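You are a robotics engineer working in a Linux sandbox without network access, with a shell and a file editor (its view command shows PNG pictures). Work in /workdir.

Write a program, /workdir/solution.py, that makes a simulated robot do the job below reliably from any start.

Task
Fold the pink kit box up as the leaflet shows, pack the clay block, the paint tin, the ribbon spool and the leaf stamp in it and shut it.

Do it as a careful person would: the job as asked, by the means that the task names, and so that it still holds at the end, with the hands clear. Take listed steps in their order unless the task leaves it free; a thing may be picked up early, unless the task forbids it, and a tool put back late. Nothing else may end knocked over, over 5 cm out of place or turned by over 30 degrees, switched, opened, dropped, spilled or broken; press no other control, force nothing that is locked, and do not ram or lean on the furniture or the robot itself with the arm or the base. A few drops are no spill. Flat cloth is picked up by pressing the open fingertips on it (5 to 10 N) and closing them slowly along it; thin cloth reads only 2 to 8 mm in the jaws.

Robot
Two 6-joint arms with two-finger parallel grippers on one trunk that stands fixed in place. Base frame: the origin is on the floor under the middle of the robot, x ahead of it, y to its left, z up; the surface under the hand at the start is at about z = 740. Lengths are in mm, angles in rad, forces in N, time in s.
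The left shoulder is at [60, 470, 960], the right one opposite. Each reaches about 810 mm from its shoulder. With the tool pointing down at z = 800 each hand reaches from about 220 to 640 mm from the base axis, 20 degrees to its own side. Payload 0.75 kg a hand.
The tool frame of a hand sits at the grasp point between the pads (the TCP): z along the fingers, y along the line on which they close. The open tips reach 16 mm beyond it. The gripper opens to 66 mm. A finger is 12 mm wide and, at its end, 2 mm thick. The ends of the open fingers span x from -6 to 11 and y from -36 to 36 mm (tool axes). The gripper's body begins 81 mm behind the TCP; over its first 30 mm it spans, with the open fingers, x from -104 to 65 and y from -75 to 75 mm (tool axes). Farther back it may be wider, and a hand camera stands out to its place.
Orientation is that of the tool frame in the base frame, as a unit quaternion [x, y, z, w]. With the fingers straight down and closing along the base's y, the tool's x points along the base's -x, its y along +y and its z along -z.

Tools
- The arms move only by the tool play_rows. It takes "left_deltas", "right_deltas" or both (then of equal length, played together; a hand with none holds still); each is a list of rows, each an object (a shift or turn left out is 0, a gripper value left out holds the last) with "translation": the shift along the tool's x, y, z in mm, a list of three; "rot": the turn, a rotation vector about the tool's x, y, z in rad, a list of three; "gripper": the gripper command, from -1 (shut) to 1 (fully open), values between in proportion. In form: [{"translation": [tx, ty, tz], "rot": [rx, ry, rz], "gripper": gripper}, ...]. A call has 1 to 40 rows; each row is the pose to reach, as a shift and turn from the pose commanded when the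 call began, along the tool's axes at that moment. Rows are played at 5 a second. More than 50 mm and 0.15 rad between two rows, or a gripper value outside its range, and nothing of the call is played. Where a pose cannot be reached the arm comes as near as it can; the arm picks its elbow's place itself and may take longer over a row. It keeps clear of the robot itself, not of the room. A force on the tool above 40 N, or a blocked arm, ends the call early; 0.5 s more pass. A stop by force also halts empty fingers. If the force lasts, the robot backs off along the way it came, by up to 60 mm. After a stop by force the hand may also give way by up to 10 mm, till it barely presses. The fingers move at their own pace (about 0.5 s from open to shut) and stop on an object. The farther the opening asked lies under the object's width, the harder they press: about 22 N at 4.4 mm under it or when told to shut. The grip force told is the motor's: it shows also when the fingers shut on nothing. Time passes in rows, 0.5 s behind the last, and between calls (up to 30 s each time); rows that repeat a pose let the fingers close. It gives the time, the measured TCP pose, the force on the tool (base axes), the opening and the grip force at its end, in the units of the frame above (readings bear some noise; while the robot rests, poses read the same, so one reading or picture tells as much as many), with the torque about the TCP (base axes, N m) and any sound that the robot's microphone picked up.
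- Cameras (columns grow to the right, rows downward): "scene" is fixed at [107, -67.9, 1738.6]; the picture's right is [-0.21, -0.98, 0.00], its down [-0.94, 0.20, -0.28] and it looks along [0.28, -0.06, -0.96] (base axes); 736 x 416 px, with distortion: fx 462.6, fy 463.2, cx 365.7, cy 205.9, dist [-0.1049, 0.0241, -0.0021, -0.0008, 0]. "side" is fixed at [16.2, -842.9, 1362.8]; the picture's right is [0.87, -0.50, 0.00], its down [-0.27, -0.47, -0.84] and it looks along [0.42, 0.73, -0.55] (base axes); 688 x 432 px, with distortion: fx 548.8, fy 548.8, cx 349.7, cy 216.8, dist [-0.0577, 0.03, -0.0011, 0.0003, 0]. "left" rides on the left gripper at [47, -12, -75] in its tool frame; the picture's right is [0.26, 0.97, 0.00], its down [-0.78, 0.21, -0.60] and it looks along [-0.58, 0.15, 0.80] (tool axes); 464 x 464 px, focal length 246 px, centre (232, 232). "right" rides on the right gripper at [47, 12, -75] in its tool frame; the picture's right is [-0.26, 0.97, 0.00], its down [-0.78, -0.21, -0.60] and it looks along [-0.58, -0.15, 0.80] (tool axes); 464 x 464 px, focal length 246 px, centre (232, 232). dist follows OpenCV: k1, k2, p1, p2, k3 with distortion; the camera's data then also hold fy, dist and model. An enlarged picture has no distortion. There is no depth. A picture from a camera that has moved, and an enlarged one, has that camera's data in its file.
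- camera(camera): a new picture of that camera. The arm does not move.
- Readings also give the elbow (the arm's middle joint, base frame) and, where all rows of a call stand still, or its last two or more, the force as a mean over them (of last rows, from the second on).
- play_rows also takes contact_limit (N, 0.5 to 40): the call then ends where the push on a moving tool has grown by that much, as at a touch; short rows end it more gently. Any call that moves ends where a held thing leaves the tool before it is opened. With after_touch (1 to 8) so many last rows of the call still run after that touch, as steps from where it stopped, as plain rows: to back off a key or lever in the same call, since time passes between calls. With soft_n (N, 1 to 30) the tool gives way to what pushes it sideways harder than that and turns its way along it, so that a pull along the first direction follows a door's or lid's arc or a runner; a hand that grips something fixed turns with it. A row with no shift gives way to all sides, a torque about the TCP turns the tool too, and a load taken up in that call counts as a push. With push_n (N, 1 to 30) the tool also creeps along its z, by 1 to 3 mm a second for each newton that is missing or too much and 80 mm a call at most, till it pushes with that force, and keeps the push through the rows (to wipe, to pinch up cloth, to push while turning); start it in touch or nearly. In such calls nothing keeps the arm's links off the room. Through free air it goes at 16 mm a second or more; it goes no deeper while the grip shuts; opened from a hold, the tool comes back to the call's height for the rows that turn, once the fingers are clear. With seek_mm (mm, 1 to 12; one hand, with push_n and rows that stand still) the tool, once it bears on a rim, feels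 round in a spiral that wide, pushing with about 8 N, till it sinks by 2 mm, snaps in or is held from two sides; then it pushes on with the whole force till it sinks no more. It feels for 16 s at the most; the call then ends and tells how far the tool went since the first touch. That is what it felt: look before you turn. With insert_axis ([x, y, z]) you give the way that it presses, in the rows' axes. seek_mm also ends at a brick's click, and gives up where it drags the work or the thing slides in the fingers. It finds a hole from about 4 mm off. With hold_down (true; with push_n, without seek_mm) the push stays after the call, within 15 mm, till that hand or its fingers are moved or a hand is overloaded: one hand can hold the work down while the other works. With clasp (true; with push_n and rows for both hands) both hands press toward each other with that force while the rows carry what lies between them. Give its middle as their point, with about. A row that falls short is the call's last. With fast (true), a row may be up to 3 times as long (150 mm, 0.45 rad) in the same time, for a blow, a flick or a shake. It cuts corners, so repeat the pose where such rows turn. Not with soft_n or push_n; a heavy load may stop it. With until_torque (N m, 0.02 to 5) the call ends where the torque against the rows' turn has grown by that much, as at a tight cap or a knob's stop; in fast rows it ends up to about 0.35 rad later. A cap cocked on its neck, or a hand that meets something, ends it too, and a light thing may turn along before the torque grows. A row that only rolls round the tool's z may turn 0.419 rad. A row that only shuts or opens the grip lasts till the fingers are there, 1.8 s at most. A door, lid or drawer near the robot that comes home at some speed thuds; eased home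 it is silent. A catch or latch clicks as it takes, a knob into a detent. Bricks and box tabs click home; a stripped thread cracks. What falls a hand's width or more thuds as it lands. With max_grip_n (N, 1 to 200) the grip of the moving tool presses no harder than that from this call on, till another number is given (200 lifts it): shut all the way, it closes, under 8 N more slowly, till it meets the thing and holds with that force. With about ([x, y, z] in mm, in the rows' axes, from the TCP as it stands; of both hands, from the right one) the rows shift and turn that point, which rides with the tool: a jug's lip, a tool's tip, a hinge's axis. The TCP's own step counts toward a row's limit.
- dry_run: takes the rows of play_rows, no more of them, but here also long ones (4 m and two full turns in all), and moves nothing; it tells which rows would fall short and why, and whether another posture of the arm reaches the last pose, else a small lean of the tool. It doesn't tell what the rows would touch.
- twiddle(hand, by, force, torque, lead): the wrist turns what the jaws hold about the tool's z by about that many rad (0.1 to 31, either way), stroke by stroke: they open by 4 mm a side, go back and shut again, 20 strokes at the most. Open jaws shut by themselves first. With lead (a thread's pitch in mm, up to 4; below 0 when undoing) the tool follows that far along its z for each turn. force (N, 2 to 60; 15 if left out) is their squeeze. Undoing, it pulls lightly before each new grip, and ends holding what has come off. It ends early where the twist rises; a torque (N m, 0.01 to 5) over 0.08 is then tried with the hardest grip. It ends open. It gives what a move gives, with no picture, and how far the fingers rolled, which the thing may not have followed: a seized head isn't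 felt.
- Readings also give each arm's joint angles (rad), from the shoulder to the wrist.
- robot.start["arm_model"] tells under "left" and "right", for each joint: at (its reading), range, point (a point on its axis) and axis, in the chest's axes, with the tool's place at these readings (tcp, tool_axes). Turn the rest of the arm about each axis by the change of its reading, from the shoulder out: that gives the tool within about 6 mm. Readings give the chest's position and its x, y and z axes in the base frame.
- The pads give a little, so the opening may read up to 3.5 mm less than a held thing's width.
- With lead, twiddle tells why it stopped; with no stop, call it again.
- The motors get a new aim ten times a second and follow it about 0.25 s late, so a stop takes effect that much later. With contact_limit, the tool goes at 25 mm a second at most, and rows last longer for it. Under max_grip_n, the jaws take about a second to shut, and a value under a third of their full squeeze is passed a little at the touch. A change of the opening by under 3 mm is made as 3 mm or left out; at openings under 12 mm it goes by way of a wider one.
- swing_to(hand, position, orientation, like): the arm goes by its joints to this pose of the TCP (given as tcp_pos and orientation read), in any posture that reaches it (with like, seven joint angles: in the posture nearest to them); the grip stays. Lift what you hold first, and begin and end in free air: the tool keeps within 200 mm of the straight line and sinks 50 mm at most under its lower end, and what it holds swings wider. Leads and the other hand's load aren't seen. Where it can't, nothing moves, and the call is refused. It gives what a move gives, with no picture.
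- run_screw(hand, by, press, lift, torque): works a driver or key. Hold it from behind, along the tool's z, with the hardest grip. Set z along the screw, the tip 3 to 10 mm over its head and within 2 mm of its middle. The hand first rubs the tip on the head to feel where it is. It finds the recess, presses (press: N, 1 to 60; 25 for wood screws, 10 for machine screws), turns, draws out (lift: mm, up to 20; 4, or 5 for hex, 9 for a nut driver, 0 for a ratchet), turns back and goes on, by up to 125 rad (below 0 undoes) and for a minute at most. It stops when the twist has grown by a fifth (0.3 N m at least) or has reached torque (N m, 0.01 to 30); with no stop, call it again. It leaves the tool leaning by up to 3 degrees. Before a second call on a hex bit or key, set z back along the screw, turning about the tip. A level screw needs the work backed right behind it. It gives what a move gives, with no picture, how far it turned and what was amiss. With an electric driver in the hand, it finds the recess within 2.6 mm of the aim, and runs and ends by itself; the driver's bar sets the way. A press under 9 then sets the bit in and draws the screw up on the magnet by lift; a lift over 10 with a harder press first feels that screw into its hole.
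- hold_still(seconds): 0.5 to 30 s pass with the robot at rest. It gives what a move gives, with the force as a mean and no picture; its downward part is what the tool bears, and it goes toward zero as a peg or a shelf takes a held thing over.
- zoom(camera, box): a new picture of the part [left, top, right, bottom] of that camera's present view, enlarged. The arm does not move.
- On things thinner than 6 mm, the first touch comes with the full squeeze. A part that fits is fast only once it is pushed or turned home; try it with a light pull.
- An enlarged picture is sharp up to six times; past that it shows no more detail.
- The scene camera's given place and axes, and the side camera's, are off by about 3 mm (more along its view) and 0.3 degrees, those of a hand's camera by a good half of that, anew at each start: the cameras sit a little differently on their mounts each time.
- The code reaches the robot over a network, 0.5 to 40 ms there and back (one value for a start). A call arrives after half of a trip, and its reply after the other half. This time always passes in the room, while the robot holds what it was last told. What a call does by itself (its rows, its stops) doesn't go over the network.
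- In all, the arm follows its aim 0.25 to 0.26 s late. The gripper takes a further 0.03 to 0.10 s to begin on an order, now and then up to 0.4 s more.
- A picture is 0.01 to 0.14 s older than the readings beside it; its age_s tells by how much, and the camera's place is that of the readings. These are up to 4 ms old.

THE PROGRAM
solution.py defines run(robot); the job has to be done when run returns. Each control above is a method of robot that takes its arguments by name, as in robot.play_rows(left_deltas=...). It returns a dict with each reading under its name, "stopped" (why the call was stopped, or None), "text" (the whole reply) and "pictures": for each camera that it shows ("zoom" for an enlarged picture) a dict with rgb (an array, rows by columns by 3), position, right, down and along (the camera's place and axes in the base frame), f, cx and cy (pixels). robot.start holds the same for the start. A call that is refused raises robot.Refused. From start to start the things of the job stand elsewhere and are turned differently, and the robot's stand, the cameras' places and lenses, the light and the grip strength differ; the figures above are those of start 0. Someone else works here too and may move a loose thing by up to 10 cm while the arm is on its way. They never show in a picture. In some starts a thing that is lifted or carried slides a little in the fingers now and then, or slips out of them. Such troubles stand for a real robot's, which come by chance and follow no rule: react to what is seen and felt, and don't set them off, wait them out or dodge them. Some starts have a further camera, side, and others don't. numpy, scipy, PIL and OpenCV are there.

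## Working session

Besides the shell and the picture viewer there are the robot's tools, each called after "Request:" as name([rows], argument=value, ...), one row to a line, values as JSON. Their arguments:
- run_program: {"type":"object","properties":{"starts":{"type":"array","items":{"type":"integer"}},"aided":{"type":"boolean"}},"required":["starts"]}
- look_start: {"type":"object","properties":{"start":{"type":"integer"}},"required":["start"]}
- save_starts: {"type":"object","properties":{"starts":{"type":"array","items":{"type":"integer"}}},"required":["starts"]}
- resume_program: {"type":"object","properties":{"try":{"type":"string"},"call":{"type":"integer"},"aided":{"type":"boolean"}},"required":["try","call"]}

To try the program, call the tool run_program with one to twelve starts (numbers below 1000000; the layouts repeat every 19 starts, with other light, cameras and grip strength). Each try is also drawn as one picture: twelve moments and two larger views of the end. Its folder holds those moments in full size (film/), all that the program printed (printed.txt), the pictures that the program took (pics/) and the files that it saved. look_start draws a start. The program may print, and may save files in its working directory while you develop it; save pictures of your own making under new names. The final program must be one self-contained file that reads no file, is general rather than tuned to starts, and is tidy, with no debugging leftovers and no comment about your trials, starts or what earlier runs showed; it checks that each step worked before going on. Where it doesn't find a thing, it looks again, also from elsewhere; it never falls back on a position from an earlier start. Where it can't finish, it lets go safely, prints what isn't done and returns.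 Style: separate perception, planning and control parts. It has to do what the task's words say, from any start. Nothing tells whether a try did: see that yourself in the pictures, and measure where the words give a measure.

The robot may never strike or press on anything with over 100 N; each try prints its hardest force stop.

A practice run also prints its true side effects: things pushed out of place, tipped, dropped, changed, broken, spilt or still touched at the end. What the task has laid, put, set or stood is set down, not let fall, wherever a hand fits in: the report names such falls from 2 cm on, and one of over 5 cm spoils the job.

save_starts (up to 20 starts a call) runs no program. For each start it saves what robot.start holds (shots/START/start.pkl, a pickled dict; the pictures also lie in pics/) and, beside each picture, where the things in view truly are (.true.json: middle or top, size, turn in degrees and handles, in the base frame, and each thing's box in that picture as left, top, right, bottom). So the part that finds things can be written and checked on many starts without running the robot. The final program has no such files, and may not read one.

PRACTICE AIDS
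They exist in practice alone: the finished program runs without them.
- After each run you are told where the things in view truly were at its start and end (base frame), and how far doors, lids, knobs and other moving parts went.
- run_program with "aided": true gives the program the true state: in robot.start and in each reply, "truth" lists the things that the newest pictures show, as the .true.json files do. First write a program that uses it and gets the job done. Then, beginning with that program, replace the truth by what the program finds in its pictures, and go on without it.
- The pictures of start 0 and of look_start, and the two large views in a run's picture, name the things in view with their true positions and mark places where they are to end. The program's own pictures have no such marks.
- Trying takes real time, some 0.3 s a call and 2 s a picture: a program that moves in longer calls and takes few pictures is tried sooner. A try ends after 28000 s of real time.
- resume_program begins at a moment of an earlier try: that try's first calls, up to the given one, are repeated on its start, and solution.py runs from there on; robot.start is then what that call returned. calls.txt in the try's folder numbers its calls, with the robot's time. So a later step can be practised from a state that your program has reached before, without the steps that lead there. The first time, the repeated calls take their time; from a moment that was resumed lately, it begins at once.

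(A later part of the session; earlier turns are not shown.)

```bash
cd /workdir && sed -n 1,330p src/5_planning.py
```

```text
# ======================================================================== planning

HOME = {"left": Way(np.array([330.0, 290.0, 910.0]), tool_axes(heading(90)), OPEN),
        "right": Way(np.array([260.0, -380.0, 980.0]), tool_axes(heading(90)), OPEN)}
FINGERS = 2 * len(FINGER_BALLS)
BEST_SCORE = 24

# One way of doing a step: ways(subject) gives the hand's path for the box or thing as last seen.
Stroke = namedtuple("Stroke", "hand ways cost")
Plan = namedtuple("Plan", "score stroke spheres")


class Room:
    """What a hand must keep clear of. Its fingers may come up to what is touchable."""

    def __init__(self, solid, touchable=NOTHING):
        far = [[0.0, 0.0, 0.0]]
        self.for_fingers = cKDTree(np.vstack([solid, far]))
        self.for_body = cKDTree(np.vstack([solid, touchable, far]))

    def headroom(self, tips):
        """How far a thing that is held at these points stays above what lies below it."""
        points = self.for_body.data
        below = np.where(cdist(tips[:, :2], points[:, :2]) < 42, points[:, 2], TABLE_Z)
        return np.min(tips[:, 2] - below.max(1)) - 14

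    def clearance(self, centres, radii):
        """How far the spheres of some postures stay outside the margins, at the least."""
        fingers, body = centres[:, :FINGERS], centres[:, FINGERS:]
        chest = np.maximum(centres[..., 0] - CHEST, centres[..., 2] - 860)
        return min(np.min(np.minimum(chest - 15, WALL - 8 - centres @ ALONG) - radii),
                   np.min(self.for_fingers.query(fingers)[0] - radii[:, :FINGERS]),
                   np.min(np.minimum(self.for_body.query(body)[0], body[..., 2] - TABLE_Z) - radii[:, FINGERS:]) - 6)


def standing(cloud):
    return cloud[cloud[:, 2] > TABLE_Z + 7]


def apart(one, other):
    """How far two arms' spheres stay outside their margin."""
    (a, a_radii), (b, b_radii) = one, other
    return np.min(cdist(a.reshape(-1, 3), b.reshape(-1, 3)) - a_radii.reshape(-1, 1) - b_radii.ravel()) - 15


def feasible(arms, strokes, subject, room):
    """The strokes that can be reached and keep clear, best first."""
    plans = []
    for stroke in strokes:
        ways = stroke.ways(subject)
        ways = ways[:-1:1 + len(ways) // 14] + ways[-1:]
        if not all(comfortable(inverse(stroke.hand, way.tip - way.R @ TIP, way.R)) for way in ways):
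            continue
        try:
            rows = [Row(arms[stroke.hand].joints(way.tip, way.R), way.gap, NO_FORCE) for way in ways]
        except Trouble:
            continue
        q = np.array([row.q for row in rows])
        slack = min(np.min(q - JOINT_LOW), np.min(JOINT_HIGH - q))
        spheres = arms[stroke.hand].spheres(rows)
        clearance = room.clearance(*spheres)
        if slack > 0 and clearance > 0:
            plans.append(Plan(min(clearance, 12) + 40 * min(slack, 0.3) - stroke.cost, stroke, spheres))
    return sorted(plans, key=lambda plan: -plan.score)


def best(plans):
    if not plans:
        raise NoRoom("no hand finds room for this step")
    return plans[0].stroke


def best_pair(firsts, seconds):
    """The best two plans, for different hands, that keep clear of each other."""
    pair, best_score = None, -np.inf
    for first, second in itertools.product(firsts[:30], seconds):
        if first.stroke.hand != second.stroke.hand and first.score + second.score + 15 > best_score:
            gap = apart(first.spheres, second.spheres)
            score = first.score + second.score + min(gap, 30) / 2
            if gap > 0 and score > best_score:
                pair, best_score = (first.stroke, second.stroke), score
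    if pair is None:
        raise NoRoom("the two hands find no room for this step")
    return pair


def route(arm, goal, room, other, laden=False):
    """Rows that take a hand to a goal through free air, or None."""
    start, others = arm.goal._replace(push=NO_FORCE), other.spheres([other.aim])

    def least(rows):
        spheres = arm.spheres(rows)
        lowest = np.min(spheres[0][..., 2] - spheres[1]) - TABLE_Z
        tips = spheres[0][:, [0, FINGERS // 2]].mean(1)
        return min(room.clearance(*spheres), apart(spheres, others), room.headroom(tips) if laden else lowest - 10)

    last = Row(arm.joints(goal.tip, goal.R), goal.gap, NO_FORCE)
    needed = min(5, least([arm.aim]) - 1, least([last]) - 1)
    home = arm.joints(HOME[arm.hand].tip, HOME[arm.hand].R)
    for stops, rise in itertools.product(([], [home]), (0, 15, 30, 50, 80, 120)):
        top = max(min(start.tip[2], goal.tip[2]) + rise, 0)
        try:
            up, down = (way._replace(tip=way.tip + max(top - way.tip[2], 0) * UP) for way in (start, goal))
            rows, descent = arm.line([up]), arm.line([goal], down)
            for q in stops + [arm.joints(down.tip, down.R)]:
                rows += arm.sweep(rows[-1].q, q, goal.gap)
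        except Trouble:
            continue
        if least(rows + descent) >= needed:
            return rows + descent
    return None


# ---- strokes on the box. A crease that was bent by some angle springs back about half way.

HOLD_FORCE, EDGE_FORCE, PLANT_FORCE = 21.0, 14.0, 6.0
LIFTED_REST, BACK_REST = 14, 24  # where the back wall comes to rest under the lid's weight, once lifted and once upright
LEANS = (0, 10, -10, 20, -20, 30, -30)


def spring_back(bent):
    return 0.53 * max(bent - 7, 0)


def crease_moment(length, bent):
    """What a crease takes on its first bending, in N mm. It gives way at about 20 degrees."""
    return length * np.interp(bent, (0, 20, 30, 60, 90, 130, 175), (0, 2.4, 2.25, 1.5, 1.25, 1.9, 2.7))


def swing(out, inward, degrees):
    return np.cos(np.radians(degrees)) * out + np.sin(np.radians(degrees)) * inward


def by_pad(pad, closing, R, gap, push=NO_FORCE, step=ROW_SHIFT):
    """The way that brings the tip of the finger behind `closing` to a point."""
    jaw = R[:, 1] * np.sign(R[:, 1] @ closing)
    return Way(pad + jaw * gap / 2, R, gap, push, step)


def press_ways(box, spot, closing, pitch, lean, flip):
    """Shut fingers come down on a spot of the flat card and press."""
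    R = tool_axes(box.R @ heading(closing), pitch, lean, flip)
    tip = box.at(*spot, CARD + 6 * abs(R[2, 0]))
    return [Way(tip + 62 * UP, R, 0), Way(tip + 8 * UP, R, 0, step=20), Way(tip, R, 0, -HOLD_FORCE * UP, 5)]


def postures(ways, hands, cost=0.0, most=45, **fixed):
    """All the ways of holding shut fingers for a stroke, tilted by no more than `most`."""
    tilts = ((0, 0), (15, 0), (30, 0), (0, 20), (0, -20), (25, 20), (25, -20), (40, 0), (36, 24), (36, -24))
    return [Stroke(hand, partial(ways, closing=closing, pitch=pitch, lean=lean, flip=flip, **fixed),
                   cost + pitch / 10 + abs(lean) / 6)
            for hand, closing, (pitch, lean), flip in itertools.product(hands, range(0, 360, 45), tilts, (1, -1))
            if np.hypot(pitch, lean) <= most]


def presses(hands, spots):
    """All the ways of pressing on one of the spots, which are (u, v, cost)."""
    return [stroke for *spot, cost in spots for stroke in postures(press_ways, hands, cost, spot=spot)]


def holding_spots(panel, lifted, us, vs):
    """Spots on a panel to hold it against a lift and a push at the point `lifted` beyond its edge.

    A spot costs the more, the easier the panel would tip up or turn about it.
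    """
    edges = np.array([PANELS[panel].outline.min(0), PANELS[panel].outline.max(0)])
    beside = (edges[0] < lifted) & (lifted < edges[1])
    leverage = {spot: np.min(np.abs(edges - spot) / np.abs(edges - lifted)) for spot in itertools.product(us, vs)}
    return [(*spot, 40 * max(0.35 - share, 0) + np.abs(np.subtract(spot, lifted)) @ beside / 6)
            for spot, share in leverage.items() if share > 0.2]


def raise_ways(box, name, size, last, along, lean, twist, flip, gap=26):
    """One finger gets under a flat panel and bends it over to the angle `last`.

    The fingertip stands on the table with one corner against the card's edge. It leans so that
    this corner lifts the edge, and turns so that its other corner goes under the card.
    size is the panel's width out of the hinge, the hinge's length, and the finger's lever.
    """
    (hinge, out, up), (width, length, lever) = box.crease(name), size
    hinge, angle = hinge + along * np.cross(up, out), box.angles[name]

    def way(radial, height, pitch, lean=0.0, yaw=0.0, push=NO_FORCE, step=6, gap=OPEN):
        R = turn(up, -yaw * twist) @ tool_axes(-out, pitch, lean, flip)
        pad = hinge + (radial + 6 * abs(R[:, 0] @ out)) * out + (height - CARD / 2 + 6 * abs(R[2, 0])) * up
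        return by_pad(pad, -out, R, gap, push, step)

    if angle < 45:
        edge, planted = -EDGE_FORCE * out, -PLANT_FORCE * up
        ways = [way(width + 7, 66, 4, 0, 6), way(width + 7, 8, 4, 0, 6, step=20), way(width + 6, 0, 4, 0, 6, planted),
                way(width, 0, 4, 0, 6, edge + planted, 3), way(width, 0, 4, 0, 6, edge + planted * 0.7)._replace(feel=(-out,))]
        ways += [way(width, 0, 4, lean * twist, 6, edge + planted * 0.7) for lean in (5, 10, 15)]
        ways += [way(width - pitch / 10, 0, pitch, 15 * twist, yaw, edge * 0.9 + planted * 0.7)
                 for pitch, yaw in ((7, -1), (12, -8), (18, -8), (24, -8), (30, -8))]
        radius = min(width, 88)
        for bent in steps(4, 32 if width < 60 else 44, 4):
            radial, height = width - radius + radius * np.cos(np.radians(bent)), radius * np.sin(np.radians(bent))
            lift = max(crease_moment(length, bent * radius / width) - 11 * height, 0) / radial
            ways.append(way(radial - 3.5, height - 4, 30, 15 * twist, -8, lift * up - 11 * out))
        ways[-1] = ways[-1]._replace(folds={name: np.degrees(np.arctan2(height, radial))})
    else:
        ways = [way(width + 6, 66, 4, lean), way(width + 6, 24, 22, lean, step=20)]
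    first, rest = 40, spring_back(last)
    for bent in np.r_[first, steps(first, last, 8)]:
        radius = lever + np.interp(bent, (first, 62, 110, 170), (4, 0, 0, -8))
        point = swing(out, up, bent) * radius + swing(out, up, bent - 90) * CARD / 2
        push = swing(out, up, max(bent, 62) + 90) * crease_moment(length, bent) / lever
        settled = np.interp(bent, (first, 75), (0, 1)) if angle < 45 else 1
        ways.append(way(point @ out, point @ up + CARD / 2, np.interp(bent, (first, 90), (30, 12)),
                        15 * twist + settled * (lean - 15 * twist), -8 * (1 - settled), push,
                        gap=np.interp(bent, (first, 90, 135, 160), (OPEN, gap, gap, 0))))
    ways[-1] = ways[-1]._replace(firm=(unit(push),))
    for bent in steps(last, rest, 14):
        point = swing(out, up, bent) * np.interp(bent, (rest + 8, last), (width + 9, radius))
        ways.append(way(point @ out + 2, point @ up + 3, 10, lean, step=20, gap=ways[-1].gap))
    return ways + [way(point @ out + 2, width + 24, 10, lean, step=25, gap=ways[-1].gap)]


def ear_ways(box, name, last, along, lean, sway, flip):
    """The fingers take an ear from above, `along` from its hinge, and turn it in to the angle `last`.

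    On the way their lean changes by `sway`.
    """
    hinge, out, inward = box.crease(name)
    rise = np.cross(out, inward) * np.sign(np.cross(out, inward) @ UP)

    def way(bent, gap, lift=0.0, step=8):
        y = flip * swing(out, inward, bent + 90)
        z = swing(-rise, swing(out, inward, bent), lean + sway * bent / last)
        return Way(hinge + along * swing(out, inward, bent) + (lift - 9) * rise, np.column_stack([np.cross(y, z), y, z]),
                   gap, step=step)

    first, rest = box.angles[name], spring_back(last)
    return ([way(first, 28, 55), way(first, 28, step=15), way(first, 0), way(first, 0)]
            + [way(bent, 0) for bent in np.r_[steps(first, last, 7), last, steps(last, rest, 14)]]
            + [way(rest, 26), way(rest, 26), way(rest, 26, 55, 20)])


def flank(R, direction, depth):
    """How far shut fingers stand out from their tips in a level direction, up to `depth` above the tips."""
    length = depth / -R[2, 2]
    x, y = np.abs(direction @ R[:, :2])
    return max(6 * x + 2 * y, (6 + length / 4) * x + (2 + length * 0.37) * y - length * direction @ R[:, 2])


def tuck_ways(box, name, closing, pitch, lean, flip):
    """Shut fingers push an ear round till it lies flat against the inside of its wall."""
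    hinge, out, inward = box.crease(name)
    R = tool_axes(box.R @ heading(closing), pitch, lean, flip)

    def way(bent, force=0.0, rise=0.0, step=9):
        normal = swing(out, inward, bent + 90)
        tip = hinge + 31 * swing(out, inward, bent) - (flank(R, normal, 14) + CARD / 2) * normal + (8 + rise) * UP
        return Way(tip, R, 0, force * normal, step)

    first = -18
    flat = way(178, 9)._replace(firm=(inward,))
    return ([way(first, rise=42), way(first, step=15)] + [way(bent, 3) for bent in steps(first, 170, 12)]
            + [flat, flat] + [way(bent, step=15) for bent in steps(178, 66, 20)] + [way(66, rise=42, step=20)])


def astride(inner, outer, lean, flip):
    """The way that has one fingertip at each of two points."""
    span = inner - outer
    pitch = np.degrees(np.arcsin(unit(span)[2]))
    return Way((inner + outer) / 2, tool_axes(unit(span * [1, 1, 0]), pitch, lean, flip), np.linalg.norm(span))


def prop_ways(box, along, lean, flip):
    """One finger presses on the base while the other stands the right-hand wall upright."""
    def way(height, gap, pitch, push=NO_FORCE, step=5):
        R = tool_axes(box.v, pitch, lean, flip)
        return by_pad(box.at(along, -52, CARD + height + 6 * abs(R[2, 0])), -box.v, R, gap, push, step)

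    pressing = -HOLD_FORCE * UP
    return ([way(62, OPEN, -3), way(8, OPEN, -3, step=20), way(0, OPEN, -3, pressing)]
            + [way(0, gap, pitch, pressing) for gap, pitch in zip(np.linspace(OPEN, 36, 8)[1:], np.linspace(-3, -10, 8)[1:])])


def roll_ways(box, along, lean, flip):
    """One finger rolls the front wall's top over the ears.

    The other first stands the left-hand wall upright, then goes round the corner and backs the front wall.
    Last both shut low down, and lift a little so that the tabs slide over the base.
    """
    def touch(front, top, inner, lever):
        """The point (u, z) of the inner wall at which the finger pushes, and the direction of the push."""
        out, up = np.eye(2)
        point = [91.5, CARD / 2] + 48.5 * swing(out, up, front) + 7 * swing(out, up, front + top)
        return point + lever * swing(out, up, front + top + inner), swing(out, up, front + top + inner + 90)

    def way(bends, v, span, tilt, force, backed=False):
        point, normal = touch(*bends)
        u, z = point - (3 + 4 * abs(normal[0]) * (not backed)) * normal
        pad, push = box.at(u, v, z), force * (normal[0] * box.u * (not backed) + normal[1] * UP)
        return astride(pad, pad + box.R @ span(u, z), tilt, flip)._replace(push=push, step=7, firm=EVERY_WAY)

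    def at_side(bends, v, tilt, force):
        return way(bends, v, lambda u, z: [np.clip(74 - u, -24, 10), 43, np.clip(38 - z, -44, -16)], tilt, force)

    def squeeze(u, z, gap, pitch, force, firm=()):
        return Way(box.at(u, 44, z), tool_axes(-box.u, pitch, lean, flip), gap, -force * UP, 4, firm)

    front, top, inner = (max(box.angles[name], 4) for name in ("front", "top", "inner"))
    lever, force = (np.interp(top + inner, (30, 80), ends) for ends in ((28, 10), (3, 8)))
    ways = [at_side((bent, top, inner, lever), 71, along, force) for bent in np.r_[front, steps(front, 84, 10)]]
    beside = ways[0]._replace(tip=ways[0].tip - 14 * unit(ways[0].push), push=NO_FORCE, firm=(), step=20)
    ways = [beside._replace(tip=beside.tip + 45 * UP + 25 * box.u), beside._replace(tip=beside.tip + 25 * box.u), beside] + ways
    ways += [at_side((84, top, inner, lever), v, along, force) for v in steps(71, 44, 9)]
    ways += [at_side((91, bent, inner + 8, np.interp(bent, (max(top, 40), 92), (lever, 34))), 44,
                     np.interp(bent, (top + 16, 90), (along, -10)), 9) for bent in np.r_[top + 8, steps(top + 8, 92, 14)]]
    rolled = max(inner + 10, 24)
    ways += [way((91, 94, rolled, 36), 44, lambda u, z: [64 * np.cos(angle), 64 * np.sin(angle), -15],
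                 np.interp(angle, (0, 1.3), (lean, -10)), 9) for angle in np.radians(np.linspace(75, 0, 6))]
    ways += [way((90, 94, bent, 37), 44, lambda u, z: [93 - u, 0, (u - 93) / 4], lean, 10, True)
             for bent in (rolled + 2, max(rolled + 2, 36))]
    ways += [squeeze(76, z, 37, pitch, 12, EVERY_WAY) for z, pitch in ((20, 8), (15, 4), (11, 2), (7, 0)) if z < 48 - 0.7 * rolled]
    ways += [squeeze(80, 6, 28, 0, 9, (UP,)), squeeze(84, 6, 18, 0, 6, (UP,)), squeeze(88, 6, 0, 0, 6, (box.v,))]
    return ways + [squeeze(88, 6, 0, 0, 0)._replace(push=8 * box.u + force * UP) for force in (-3, 0, 3, 3, 3)]


def seat_ways(box, along, lean, flip, u=87.0):
    """Shut fingers press on top of the rolled wall, which drives its tabs into their slots."""
    R, top = tool_axes(box.v, lean, 0, flip), box.at(u, along, 52)
    return [Way(top + 24 * UP, R, 0), Way(top + 7 * UP, R, 0, step=9, firm=(box.u,)), Way(top, R, 0, -10 * UP, 4),
            Way(top, R, 0, -22 * UP), Way(top, R, 0, -22 * UP), Way(top, R, 0), Way(top + 24 * UP, R, 0, step=12)]


def wall_grip_ways(box, along, lean, flip):
```

```bash
cd /workdir && sed -n 330,700p src/5_planning.py
```

```text
def wall_grip_ways(box, along, lean, flip):
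    """The fingers take the rolled front wall from above."""
    R, tip = tool_axes(box.u, 0, lean, flip), box.at(88, along, 28)
    return [Way(tip + 50 * UP, R, 34), Way(tip, R, 34, step=15), Way(tip, R, 0), Way(tip, R, 0)]


def pinch_ways(box, along, lean, flip):
    """The fingers pinch the foot of the rolled wall, which brings its tabs over their slots."""
    R = tool_axes(box.u, 0, lean, flip)
    foot = Way(box.at(87, along, 4 + 6 * abs(R[2, 0])), R, 34, step=4)
    above = foot._replace(tip=foot.tip + 72 * UP, step=20)
    return ([above, foot._replace(tip=foot.tip + 8 * UP, step=15), foot._replace(firm=EVERY_WAY)]
            + [foot._replace(gap=0)] * 4 + [foot] * 2 + [above])


def lid_lift_ways(box, along, lean, flip, last):
    """The fingers take the right-hand wing and lift the lid by it, which bends the back wall to `last`."""
    def way(bent, gap, rise=0.0, step=14):
        R, t = box.bent({"back": bent}).frames()["lid"]
        pivot = R @ (np.array([along, -82.5, CARD / 2]) + 28 * swing(-np.eye(3)[1], UP, box.angles["wing-"])) + t
        axes = turn(box.v, lean * bent / last) @ tool_axes(box.v, 0, 0, flip)
        return Way(pivot + (8 - rise) * axes[:, 2], axes, gap, step=step)

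    first = box.angles["back"]
    return ([way(first, 30, 50), way(first, 30), way(first, 0), way(first, 0)]
            + [way(bent, 0) for bent in np.r_[steps(first, last, 6), last, steps(last, LIFTED_REST, 12)]]
            + [way(LIFTED_REST, 30)] * 2 + [way(LIFTED_REST, 30, 55, 20)])


def on_lid(box, back, lid, along, lean, flip, closing, force=4.0):
    """Shut fingers push the lid's end from outside: their flank on its edge while it is low, then their tips on its face."""
    slope = back + lid
    R, t = box.bent({"back": back, "lid": lid}).frames()["lid"]
    tilt = np.interp(slope, (20, 90, 135, 180), (16, 24, 24, 20))
    axes = turn(box.v, -tilt) @ turn(box.u, lean) @ tool_axes(box.R @ heading(closing), 0, 0, flip)
    touching = max(slope, 90 - tilt + (14 if closing else 20))
    inward, outward = swing(box.u, -UP, touching), swing(box.u, -UP, touching + 90)
    tip = R @ [-314, along, 0] + t + np.interp(slope, (20, 60), (34, 25)) * inward
    return Way(tip + np.abs(outward @ axes[:, :2]) @ [6, 2] * outward, axes, 0, -force * outward, 14)


def lid_ways(box, last, **hand):
    """Shut fingers push the lid from behind: the back wall rises, and then the lid bends over to `last`."""
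    back, lid = box.angles["back"], box.angles["lid"]
    bends = [(bent, np.interp(bent, (back, 90), (lid, lid + 10))) for bent in np.r_[back, steps(back, 90, 8)]]
    ways = [on_lid(box, *bend, **hand) for bend in bends + [(90, bent) for bent in steps(lid + 10, last, 6)]]
    behind = ways[0]._replace(tip=ways[0].tip - 22 * unit(ways[0].push), push=NO_FORCE, step=20)
    return [behind._replace(tip=behind.tip + np.interp(back + lid, (30, 110), (80, 15)) * UP), behind] + ways


def back_ways(box, **hand):
    """The back wall is pushed upright by the lid, and let down again."""
    *up, upright = lid_ways(box, 12, **hand)
    down = [on_lid(box, bent, 0, force=0, **hand) for bent in steps(90, BACK_REST - 4, 10)]
    behind = down[-1]._replace(tip=down[-1].tip - 15 * box.u)
    return (up + [upright._replace(folds={"back": 90, "lid": 10})] + down
            + [behind, behind._replace(tip=behind.tip + 80 * UP, step=20)])


def shut_ways(box, **hand):
    """The lid is bent over till its flap is in the box, pressed shut, and let go in the last four ways."""
    shut = on_lid(box, 90, 90, force=0, **hand)
    return (lid_ways(box, 84, **hand) + [shut._replace(push=-10 * UP, step=6)]
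            + [shut._replace(tip=shut.tip + rise * UP, step=step) for rise, step in ((0, 9), (20, 5), (60, 25))])


def shoehorn_ways(box, along, lean, flip):
    """One finger presses on the front wall's top, and the flap slides into the box down the back of the other."""
    R = turn(box.v, 29) @ turn(box.u, lean) @ tool_axes(box.u, 0, 0, flip)
    on_top = by_pad(box.at(86.5, along, 53 + 6 * abs(R[2, 0])), -box.u, R, 9, step=4)
    return [on_top._replace(tip=on_top.tip + 30 * UP), on_top._replace(tip=on_top.tip + 8 * UP, step=9, firm=(box.u,)),
            on_top._replace(push=-16 * UP), on_top, on_top._replace(tip=on_top.tip - 60 * R[:, 2] + 15 * box.u, step=12)]


def vantages(hand, points, facing):
    """Places from which a hand's camera looks down on one of the points, turned about that far."""
    def ways(_, point, R):
        return [Way(point + 120 * UP + 45 * unit(R[:, 0] * [1, 1, 0]), R, OPEN)]

    return [Stroke(hand, partial(ways, point=point, R=tool_axes(heading(90 + facing + closing), pitch, lean)),
                   (abs(pitch) + abs(lean - 10) + abs(closing)) / 8)
            for point, closing, pitch, lean in itertools.product(points, (-15, 0, 15), (0, 20, -20), (0, 20, -20))]


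def towing(stroke, goal):
    """A stroke that goes on, with its last hold, till the box is at the goal."""
    def ways(box):
        return stroke.ways(box) + [stroke.ways(between(box, goal, part))[-1] for part in (0.5, 1)]

    return stroke._replace(ways=ways)


def variants(ways, alongs, leans=LEANS, hands=HANDS, **fixed):
    """All the ways of making a stroke, the later places along the hinge costing more."""
    return [Stroke(hand, partial(ways, along=along, lean=lean, flip=flip, **fixed), abs(lean) / 4 + rank)
            for hand, (rank, along), lean, flip in itertools.product(hands, enumerate(alongs), leans, (1, -1))]


def raisings(name, alongs, **fixed):
    return [stroke for twist in (1, -1)
            for stroke in variants(raise_ways, alongs, (0, 15 * twist), name=name, twist=twist, **fixed)]


# ---- two hands on the box

# What two hands are to do together: one of the strokes, which takes the folds through the stages,
# and one of the holds. With `close`, the holding fingers may touch standing card.
Work = namedtuple("Work", "strokes holds stages close", defaults=(False,))


def pair_up(arms, work, box, obstacles):
    """The best stroke and hold for some work."""
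    clouds = [box.bent(stage).cloud() for stage in [{}] + work.stages]
    upright = standing(np.vstack(clouds))
    if np.any((upright[:, 0] < CHEST + 2) & (upright[:, 2] > TABLE_Z + 20)):
        raise NoRoom("the card would meet the robot's chest")
    still = clouds[0][np.linalg.norm(clouds[-1] - clouds[0], axis=1) < 15]
    workers = feasible(arms, work.strokes, box, Room(obstacles, still))
    hands = {OTHER[plan.stroke.hand] for plan in workers[:30]}
    room = Room(obstacles, upright) if work.close else Room(np.vstack([obstacles, upright]))
    return best_pair(workers, feasible(arms, [hold for hold in work.holds if hold.hand in hands], box, room))


def side_work(mark):
    name, sign = "side" + mark, SIGN[mark]
    u = 40 if sign > 0 else 0
    spots = holding_spots("base", (u, 134 * sign), (-40, 0, 40), (-10 * sign, -25 * sign, -38 * sign))
    return Work(raisings(name, (-u * sign,), size=(48, 177, 38), last=130), presses(HANDS, spots), [{name: 65}])


def front_ear_work(mark):
    name, sign = "front ear" + mark, SIGN[mark]
    spots = [(u, -sign * v, 0) for u in (0, -30, -60) for v in (20, 50)]
    strokes = [stroke._replace(cost=stroke.cost + abs(sway) / 6) for sway in (0, -15, -30, -45)
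               for stroke in variants(ear_ways, (40, 32), LEANS, name=name, last=138, sway=sway)]
    return Work(strokes, presses(HANDS, spots), [{name: 70}])


def front_work():
    spots = holding_spots("base", (140, 0), (-35, -15, 5, 25), (-40, 0, 40))
    return Work(raisings("front", (0,), size=(101.5, 173, 38), last=92, gap=OPEN), presses(HANDS, spots), [{"front": 44}])


def roll_work():
    return Work(variants(roll_ways, (-35, -28, -42), (0, 10), ["left"]),
                variants(prop_ways, (-15, -30, -45), LEANS[:5], ["right"]), [TRAY], close=True)


def back_ear_work(mark):
    name, sign = "back ear" + mark, SIGN[mark]
    spots = [(u, -sign * v, 0) for u in (40, 10, -170, -200) for v in (20, 50)]
    return Work(postures(tuck_ways, HANDS, most=30, name=name), presses(HANDS, spots), [{name: 92}])


def wing_work(mark):
    name, sign = "wing" + mark, SIGN[mark]
    spots = holding_spots("lid", (-205, 124 * sign), (-185, -205, -225), (0, -12 * sign, -26 * sign))
    return Work(raisings(name, (-21 * sign,), size=(41.3, 160, 31), last=170), presses(HANDS, spots), [{name: 88}])


def flap_work():
    spots = [(u, v, abs(v + 20) / 8) for u in (-190, -210, -230) for v in (-40, -20, 0, 20)]
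    return Work(raisings("flap", (30, 0), size=(40, 160, 30), last=150), presses(HANDS, spots), [{"flap": 76}])


def lid_work(strokes, last):
    spots = [(u, v, 0) for u in (20, 40) for v in (20, 40)]
    return Work(strokes, presses(["left"], spots), [{"back": bent} for bent in steps(0, last, 20)])


def lid_pushes(ways):
    return [stroke for closing in (0, 90) for stroke in variants(ways, (0, -25, 25), LEANS, ["right"], closing=closing)]


def shut_work():
    return Work(lid_pushes(shut_ways), variants(shoehorn_ways, (30, 0, 50), LEANS[:5], ["left"]),
                [{"back": 90, "lid": 70}], close=True)


# ---- where the box lies for the work

TRAY = {"side+": 89, "side-": 89, "front ear+": 90, "front ear-": 90, "front": 90, "top": 86, "inner": 93}
WALLS_UP = {"side+": 64, "side-": 64, "front ear+": 70, "front ear-": 70}

# A place: the box as it arrives there, and the spots (u, v) beside it that the fingers need.
Place = namedtuple("Place", "box spots")
PLACES = SIDES_PLACE, FRONT_PLACE, BACK_PLACE, PACK_PLACE = (
    Place(box_on_table(182, 333, 45), [(0, -152), (40, 152)]),
    Place(box_on_table(224, 284, 45, WALLS_UP), [(212, 0)]),
    Place(box_on_table(398, 317, 45, TRAY), [(-205, -142), (-205, 142)]),
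    Place(box_on_table(282, 295, 60, TRAY | {"back ear+": 92, "back ear-": 92, "wing+": 88, "wing-": 88, "flap": 76}), []))
NUDGES = ((0, 0, 0), (10, -10, 0), (-10, 10, 0), (0, 0, 5), (0, 0, -5), (-12, -8, 0), (12, 8, 0))
SLIDE_SPOTS = {"left": [("front", 120, 60), ("base", 70, 70), ("base", 45, 35), ("inner", 160, 40)],
               "right": [("side-", -30, -100), ("side-", 30, -100), ("base", -50, -40), ("back", -110, -30)]}


def around(place, box):
    """The box at a place, and then a little off it."""
    return [box.moved(*(place.box.origin + along * ALONG + across * ACROSS)[:2], place.box.yaw + twist)
            for along, across, twist in NUDGES]


def lies_at(box, goal, shift, twist):
    return np.linalg.norm(goal.origin - box.origin) < shift and abs(twist_to(box, goal)) < twist


def swept_by(box, goal, place):
    """The points that the box and the fingers pass over on the way to a goal at a place, and from there on."""
    later = [p for p in itertools.dropwhile(lambda p: p is not place, PLACES)]
    stops = [box, goal] + [p.box for p in later[1:]]
    clouds = [between(start.bent(end.angles), end, part).cloud()
              for start, end in zip(stops, stops[1:]) for part in np.linspace(0, 1, 6)]
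    return np.vstack(clouds + [stop.at(*spot) for stop, p in zip(stops[1:], later) for spot in p.spots])


def plan_place(arms, work, place, box, obstacles):
    """Where at a place the box is to lie so that there is room for some work."""
    for goal in around(place, box):
        with contextlib.suppress(NoRoom):
            pair_up(arms, work, goal, obstacles)
            return goal
    raise NoRoom("the box finds no place with room for this step")


def dragged(paths):
    """The paths of two pressing hands, kept in step and drawing along their way."""
    shifts = {hand: ways[-1].tip - ways[0].tip for hand, ways in paths.items()}
    lengths = {hand: max(np.linalg.norm(shift), 5) for hand, shift in shifts.items()}
    count = max(lengths.values()) // 12 + 2
    return {hand: [way._replace(push=way.push + 0.35 * HOLD_FORCE * shifts[hand] / lengths[hand],
                                step=lengths[hand] / count + 0.01) for way in ways] for hand, ways in paths.items()}


def plan_slide(arms, box, goal, room):
    """Strokes with which both hands press on the flat card and slide it to a goal."""
    flat = [name for name, (R, _) in box.frames().items() if R[2, 2] > 0.997]
    spots = {hand: [(u, v, rank) for rank, (panel, u, v) in enumerate(SLIDE_SPOTS[hand]) if panel in flat] for hand in HANDS}
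    return best_pair(*(feasible(arms, [towing(press, goal) for press in presses([hand], spots[hand])], box, room)
                       for hand in HANDS))


# ---- strokes on the things

HOVER, TAKING_SLACK, LEAVING_SLACK, SWEEP_MARGIN = 72.0, 22.0, 9.0, 9.0
Grip = namedtuple("Grip", "closing pitch lean flip")  # closing counts from the thing's length


def grip_width(thing, grip):
    return thing.kind.size[0 if grip.closing % 180 == 0 else 1]


def grip_ways(thing, grip, slack, rise):
    """Down around a thing, with the fingers `slack` wider than it."""
    R = tool_axes(heading(thing.yaw + grip.closing), *grip[1:])
    gap = min(OPEN, grip_width(thing, grip) + slack)
    tip = thing.foot + (4 + 6 * abs(R[2, 0]) + gap / 2 * abs(R[2, 1])) * UP
    return [Way(tip + rise * UP, R, gap), Way(tip + 24 * UP, R, gap, step=20), Way(tip, R, gap, step=8)]


def putting_ways(thing, grip):
    """Down with a thing till it stands."""
    *above, down = (way._replace(gap=0) for way in grip_ways(thing, grip, 0, 40 if thing.foot[2] == TABLE_Z else HOVER))
    return above + [down, down._replace(push=-2 * UP)]


def leaving_ways(thing, grip):
    high, low, down = grip_ways(thing, grip, LEAVING_SLACK, HOVER)
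    return [down] * 3 + [low._replace(step=10), high]


def grips(thing):
    closings = range(0, 360, 30) if thing.kind.round else (90, 270) if thing.kind.size[0] > 56 else range(0, 360, 90)
    pitches = (0,) if thing.kind.round else (0, 8, -8)
    return [Grip(closing, pitch, lean, 1)
            for closing, pitch, lean in itertools.product(closings, pitches, LEANS + (38, -38))]


def grip_cost(thing, grip):
    return abs(grip.lean) / 4 + abs(grip.pitch) + (grip_width(thing, grip) > min(thing.kind.size[:2])) * 3


def best_transfer(arms, thing, targets, room):
    """A stroke that takes the thing, its grip, and the target where the same grip sets it down.

    targets are pairs of the thing as it is to lie and the cost of that.
    """
    def stroke(hand, grip, slack, cost):
        return Stroke(hand, partial(grip_ways, grip=grip, slack=slack, rise=HOVER), cost)

    takes = feasible(arms, [stroke(hand, grip, TAKING_SLACK, grip_cost(thing, grip))
                            for hand in HANDS for grip in grips(thing)], thing, room)
    choice, best_score = None, -np.inf
    for take in takes[:12]:
        grip = take.stroke.ways.keywords["grip"]
        for target, cost in sorted(targets, key=lambda pair: pair[1]):
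            cost += abs((target.yaw - thing.yaw + 180) % 360 - 180) / 60
            if take.score + BEST_SCORE - cost > best_score + 1:
                for put in feasible(arms, [stroke(take.stroke.hand, grip, LEAVING_SLACK, cost)], target, room):
                    if take.score + put.score > best_score:
                        choice, best_score = (take.stroke, grip, target), take.score + put.score
    if choice is None:
        raise NoRoom(f"no hand can take the {thing.name} to its place")
    return choice


def plan_transfer(arms, thing, targets, box, others):
    """Like best_transfer, but by way of a stop that both hands reach where no hand can go straight there."""
    room = Room(np.vstack([others, standing(box.cloud())]))
    try:
        return best_transfer(arms, thing, targets, room)
    except NoRoom:
        for stop in stops(thing, box, others)[:12]:
            with contextlib.suppress(NoRoom):
                first = best_transfer(arms, thing, turned(stop, 0), room)
                best_transfer(arms, first[2], targets, room)
                return first
        raise


def turned(thing, cost):
    return [(thing._replace(yaw=thing.yaw + twist), cost) for twist in range(-180, 180, 30)]


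def table_spots(spacing):
    return [on_table(along, across) for along in np.arange(-40, WALL - 55, spacing)
            for across in np.arange(TABLE_EDGE + 40, 640, spacing)]


def gaps_to(points, spots):
    return cKDTree(np.vstack([points, [[0, 0, 0]]])[:, :2]).query(np.array(spots)[:, :2])[0]


def parking_spots(thing, swept, others):
    """Places on the table, within reach, that are clear of what the box will sweep and of other things."""
    spots = table_spots(12)
    rooms = np.minimum(gaps_to(swept, spots) - SWEEP_MARGIN - 7, gaps_to(others, spots) - 12) - thing.radius
    reaches = cdist(spots, list(SHOULDER.values())).min(1)
    costs = cdist(spots, [thing.foot])[:, 0] / 25 - np.minimum(rooms, 20) / 4 + np.maximum(reaches - 620, 0) / 10
    return [target for spot, room, reach, cost in zip(spots, rooms, reaches, costs)
            if room > 0 and reach < 730 and spot[0] > CHEST + 100
            for target in turned(thing._replace(foot=spot), cost)]


def stops(thing, box, others):
    """Places on the bare table or the middle of the flat card, those nearest to both shoulders first."""
    spots, card = table_spots(28), box.cloud()
    clear = gaps_to(np.vstack([others, standing(card)]), spots) > thing.radius + 25
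    bare = gaps_to(card, spots) > thing.radius + 10
    on_card = np.abs(box.local(np.array(spots))[:, :2] - [40, 0]).max(1) < 55
    spots = [np.r_[spot[:2], box.floor(spot)] for spot, good in zip(spots, clear & (bare | on_card)) if good and spot[0] > CHEST + 100]
    return [thing._replace(foot=spot) for spot in sorted(spots, key=lambda spot: cdist([spot], list(SHOULDER.values())).max())]


def packing_spots(thing, box, others):
    """Places in the quarters of the tray that are still free."""
    targets = []
    for u, v, du, dv in itertools.product((-42, 28), (-38, 38), (0, -7, 7), (0, -6, 6)):
        for twist in range(0, 360, 30 if thing.kind.size[0] < 56 else 90):
            target = thing._replace(foot=box.at(u + du, v + dv, CARD), yaw=box.yaw + twist)
            room = min(box.room_left(target), gaps_to(others, target.cloud()).min() - 4)
            if room > 4:
                targets.append((target, np.hypot(du, dv) / 6 - min(room, 12) / 2))
    return targets
```

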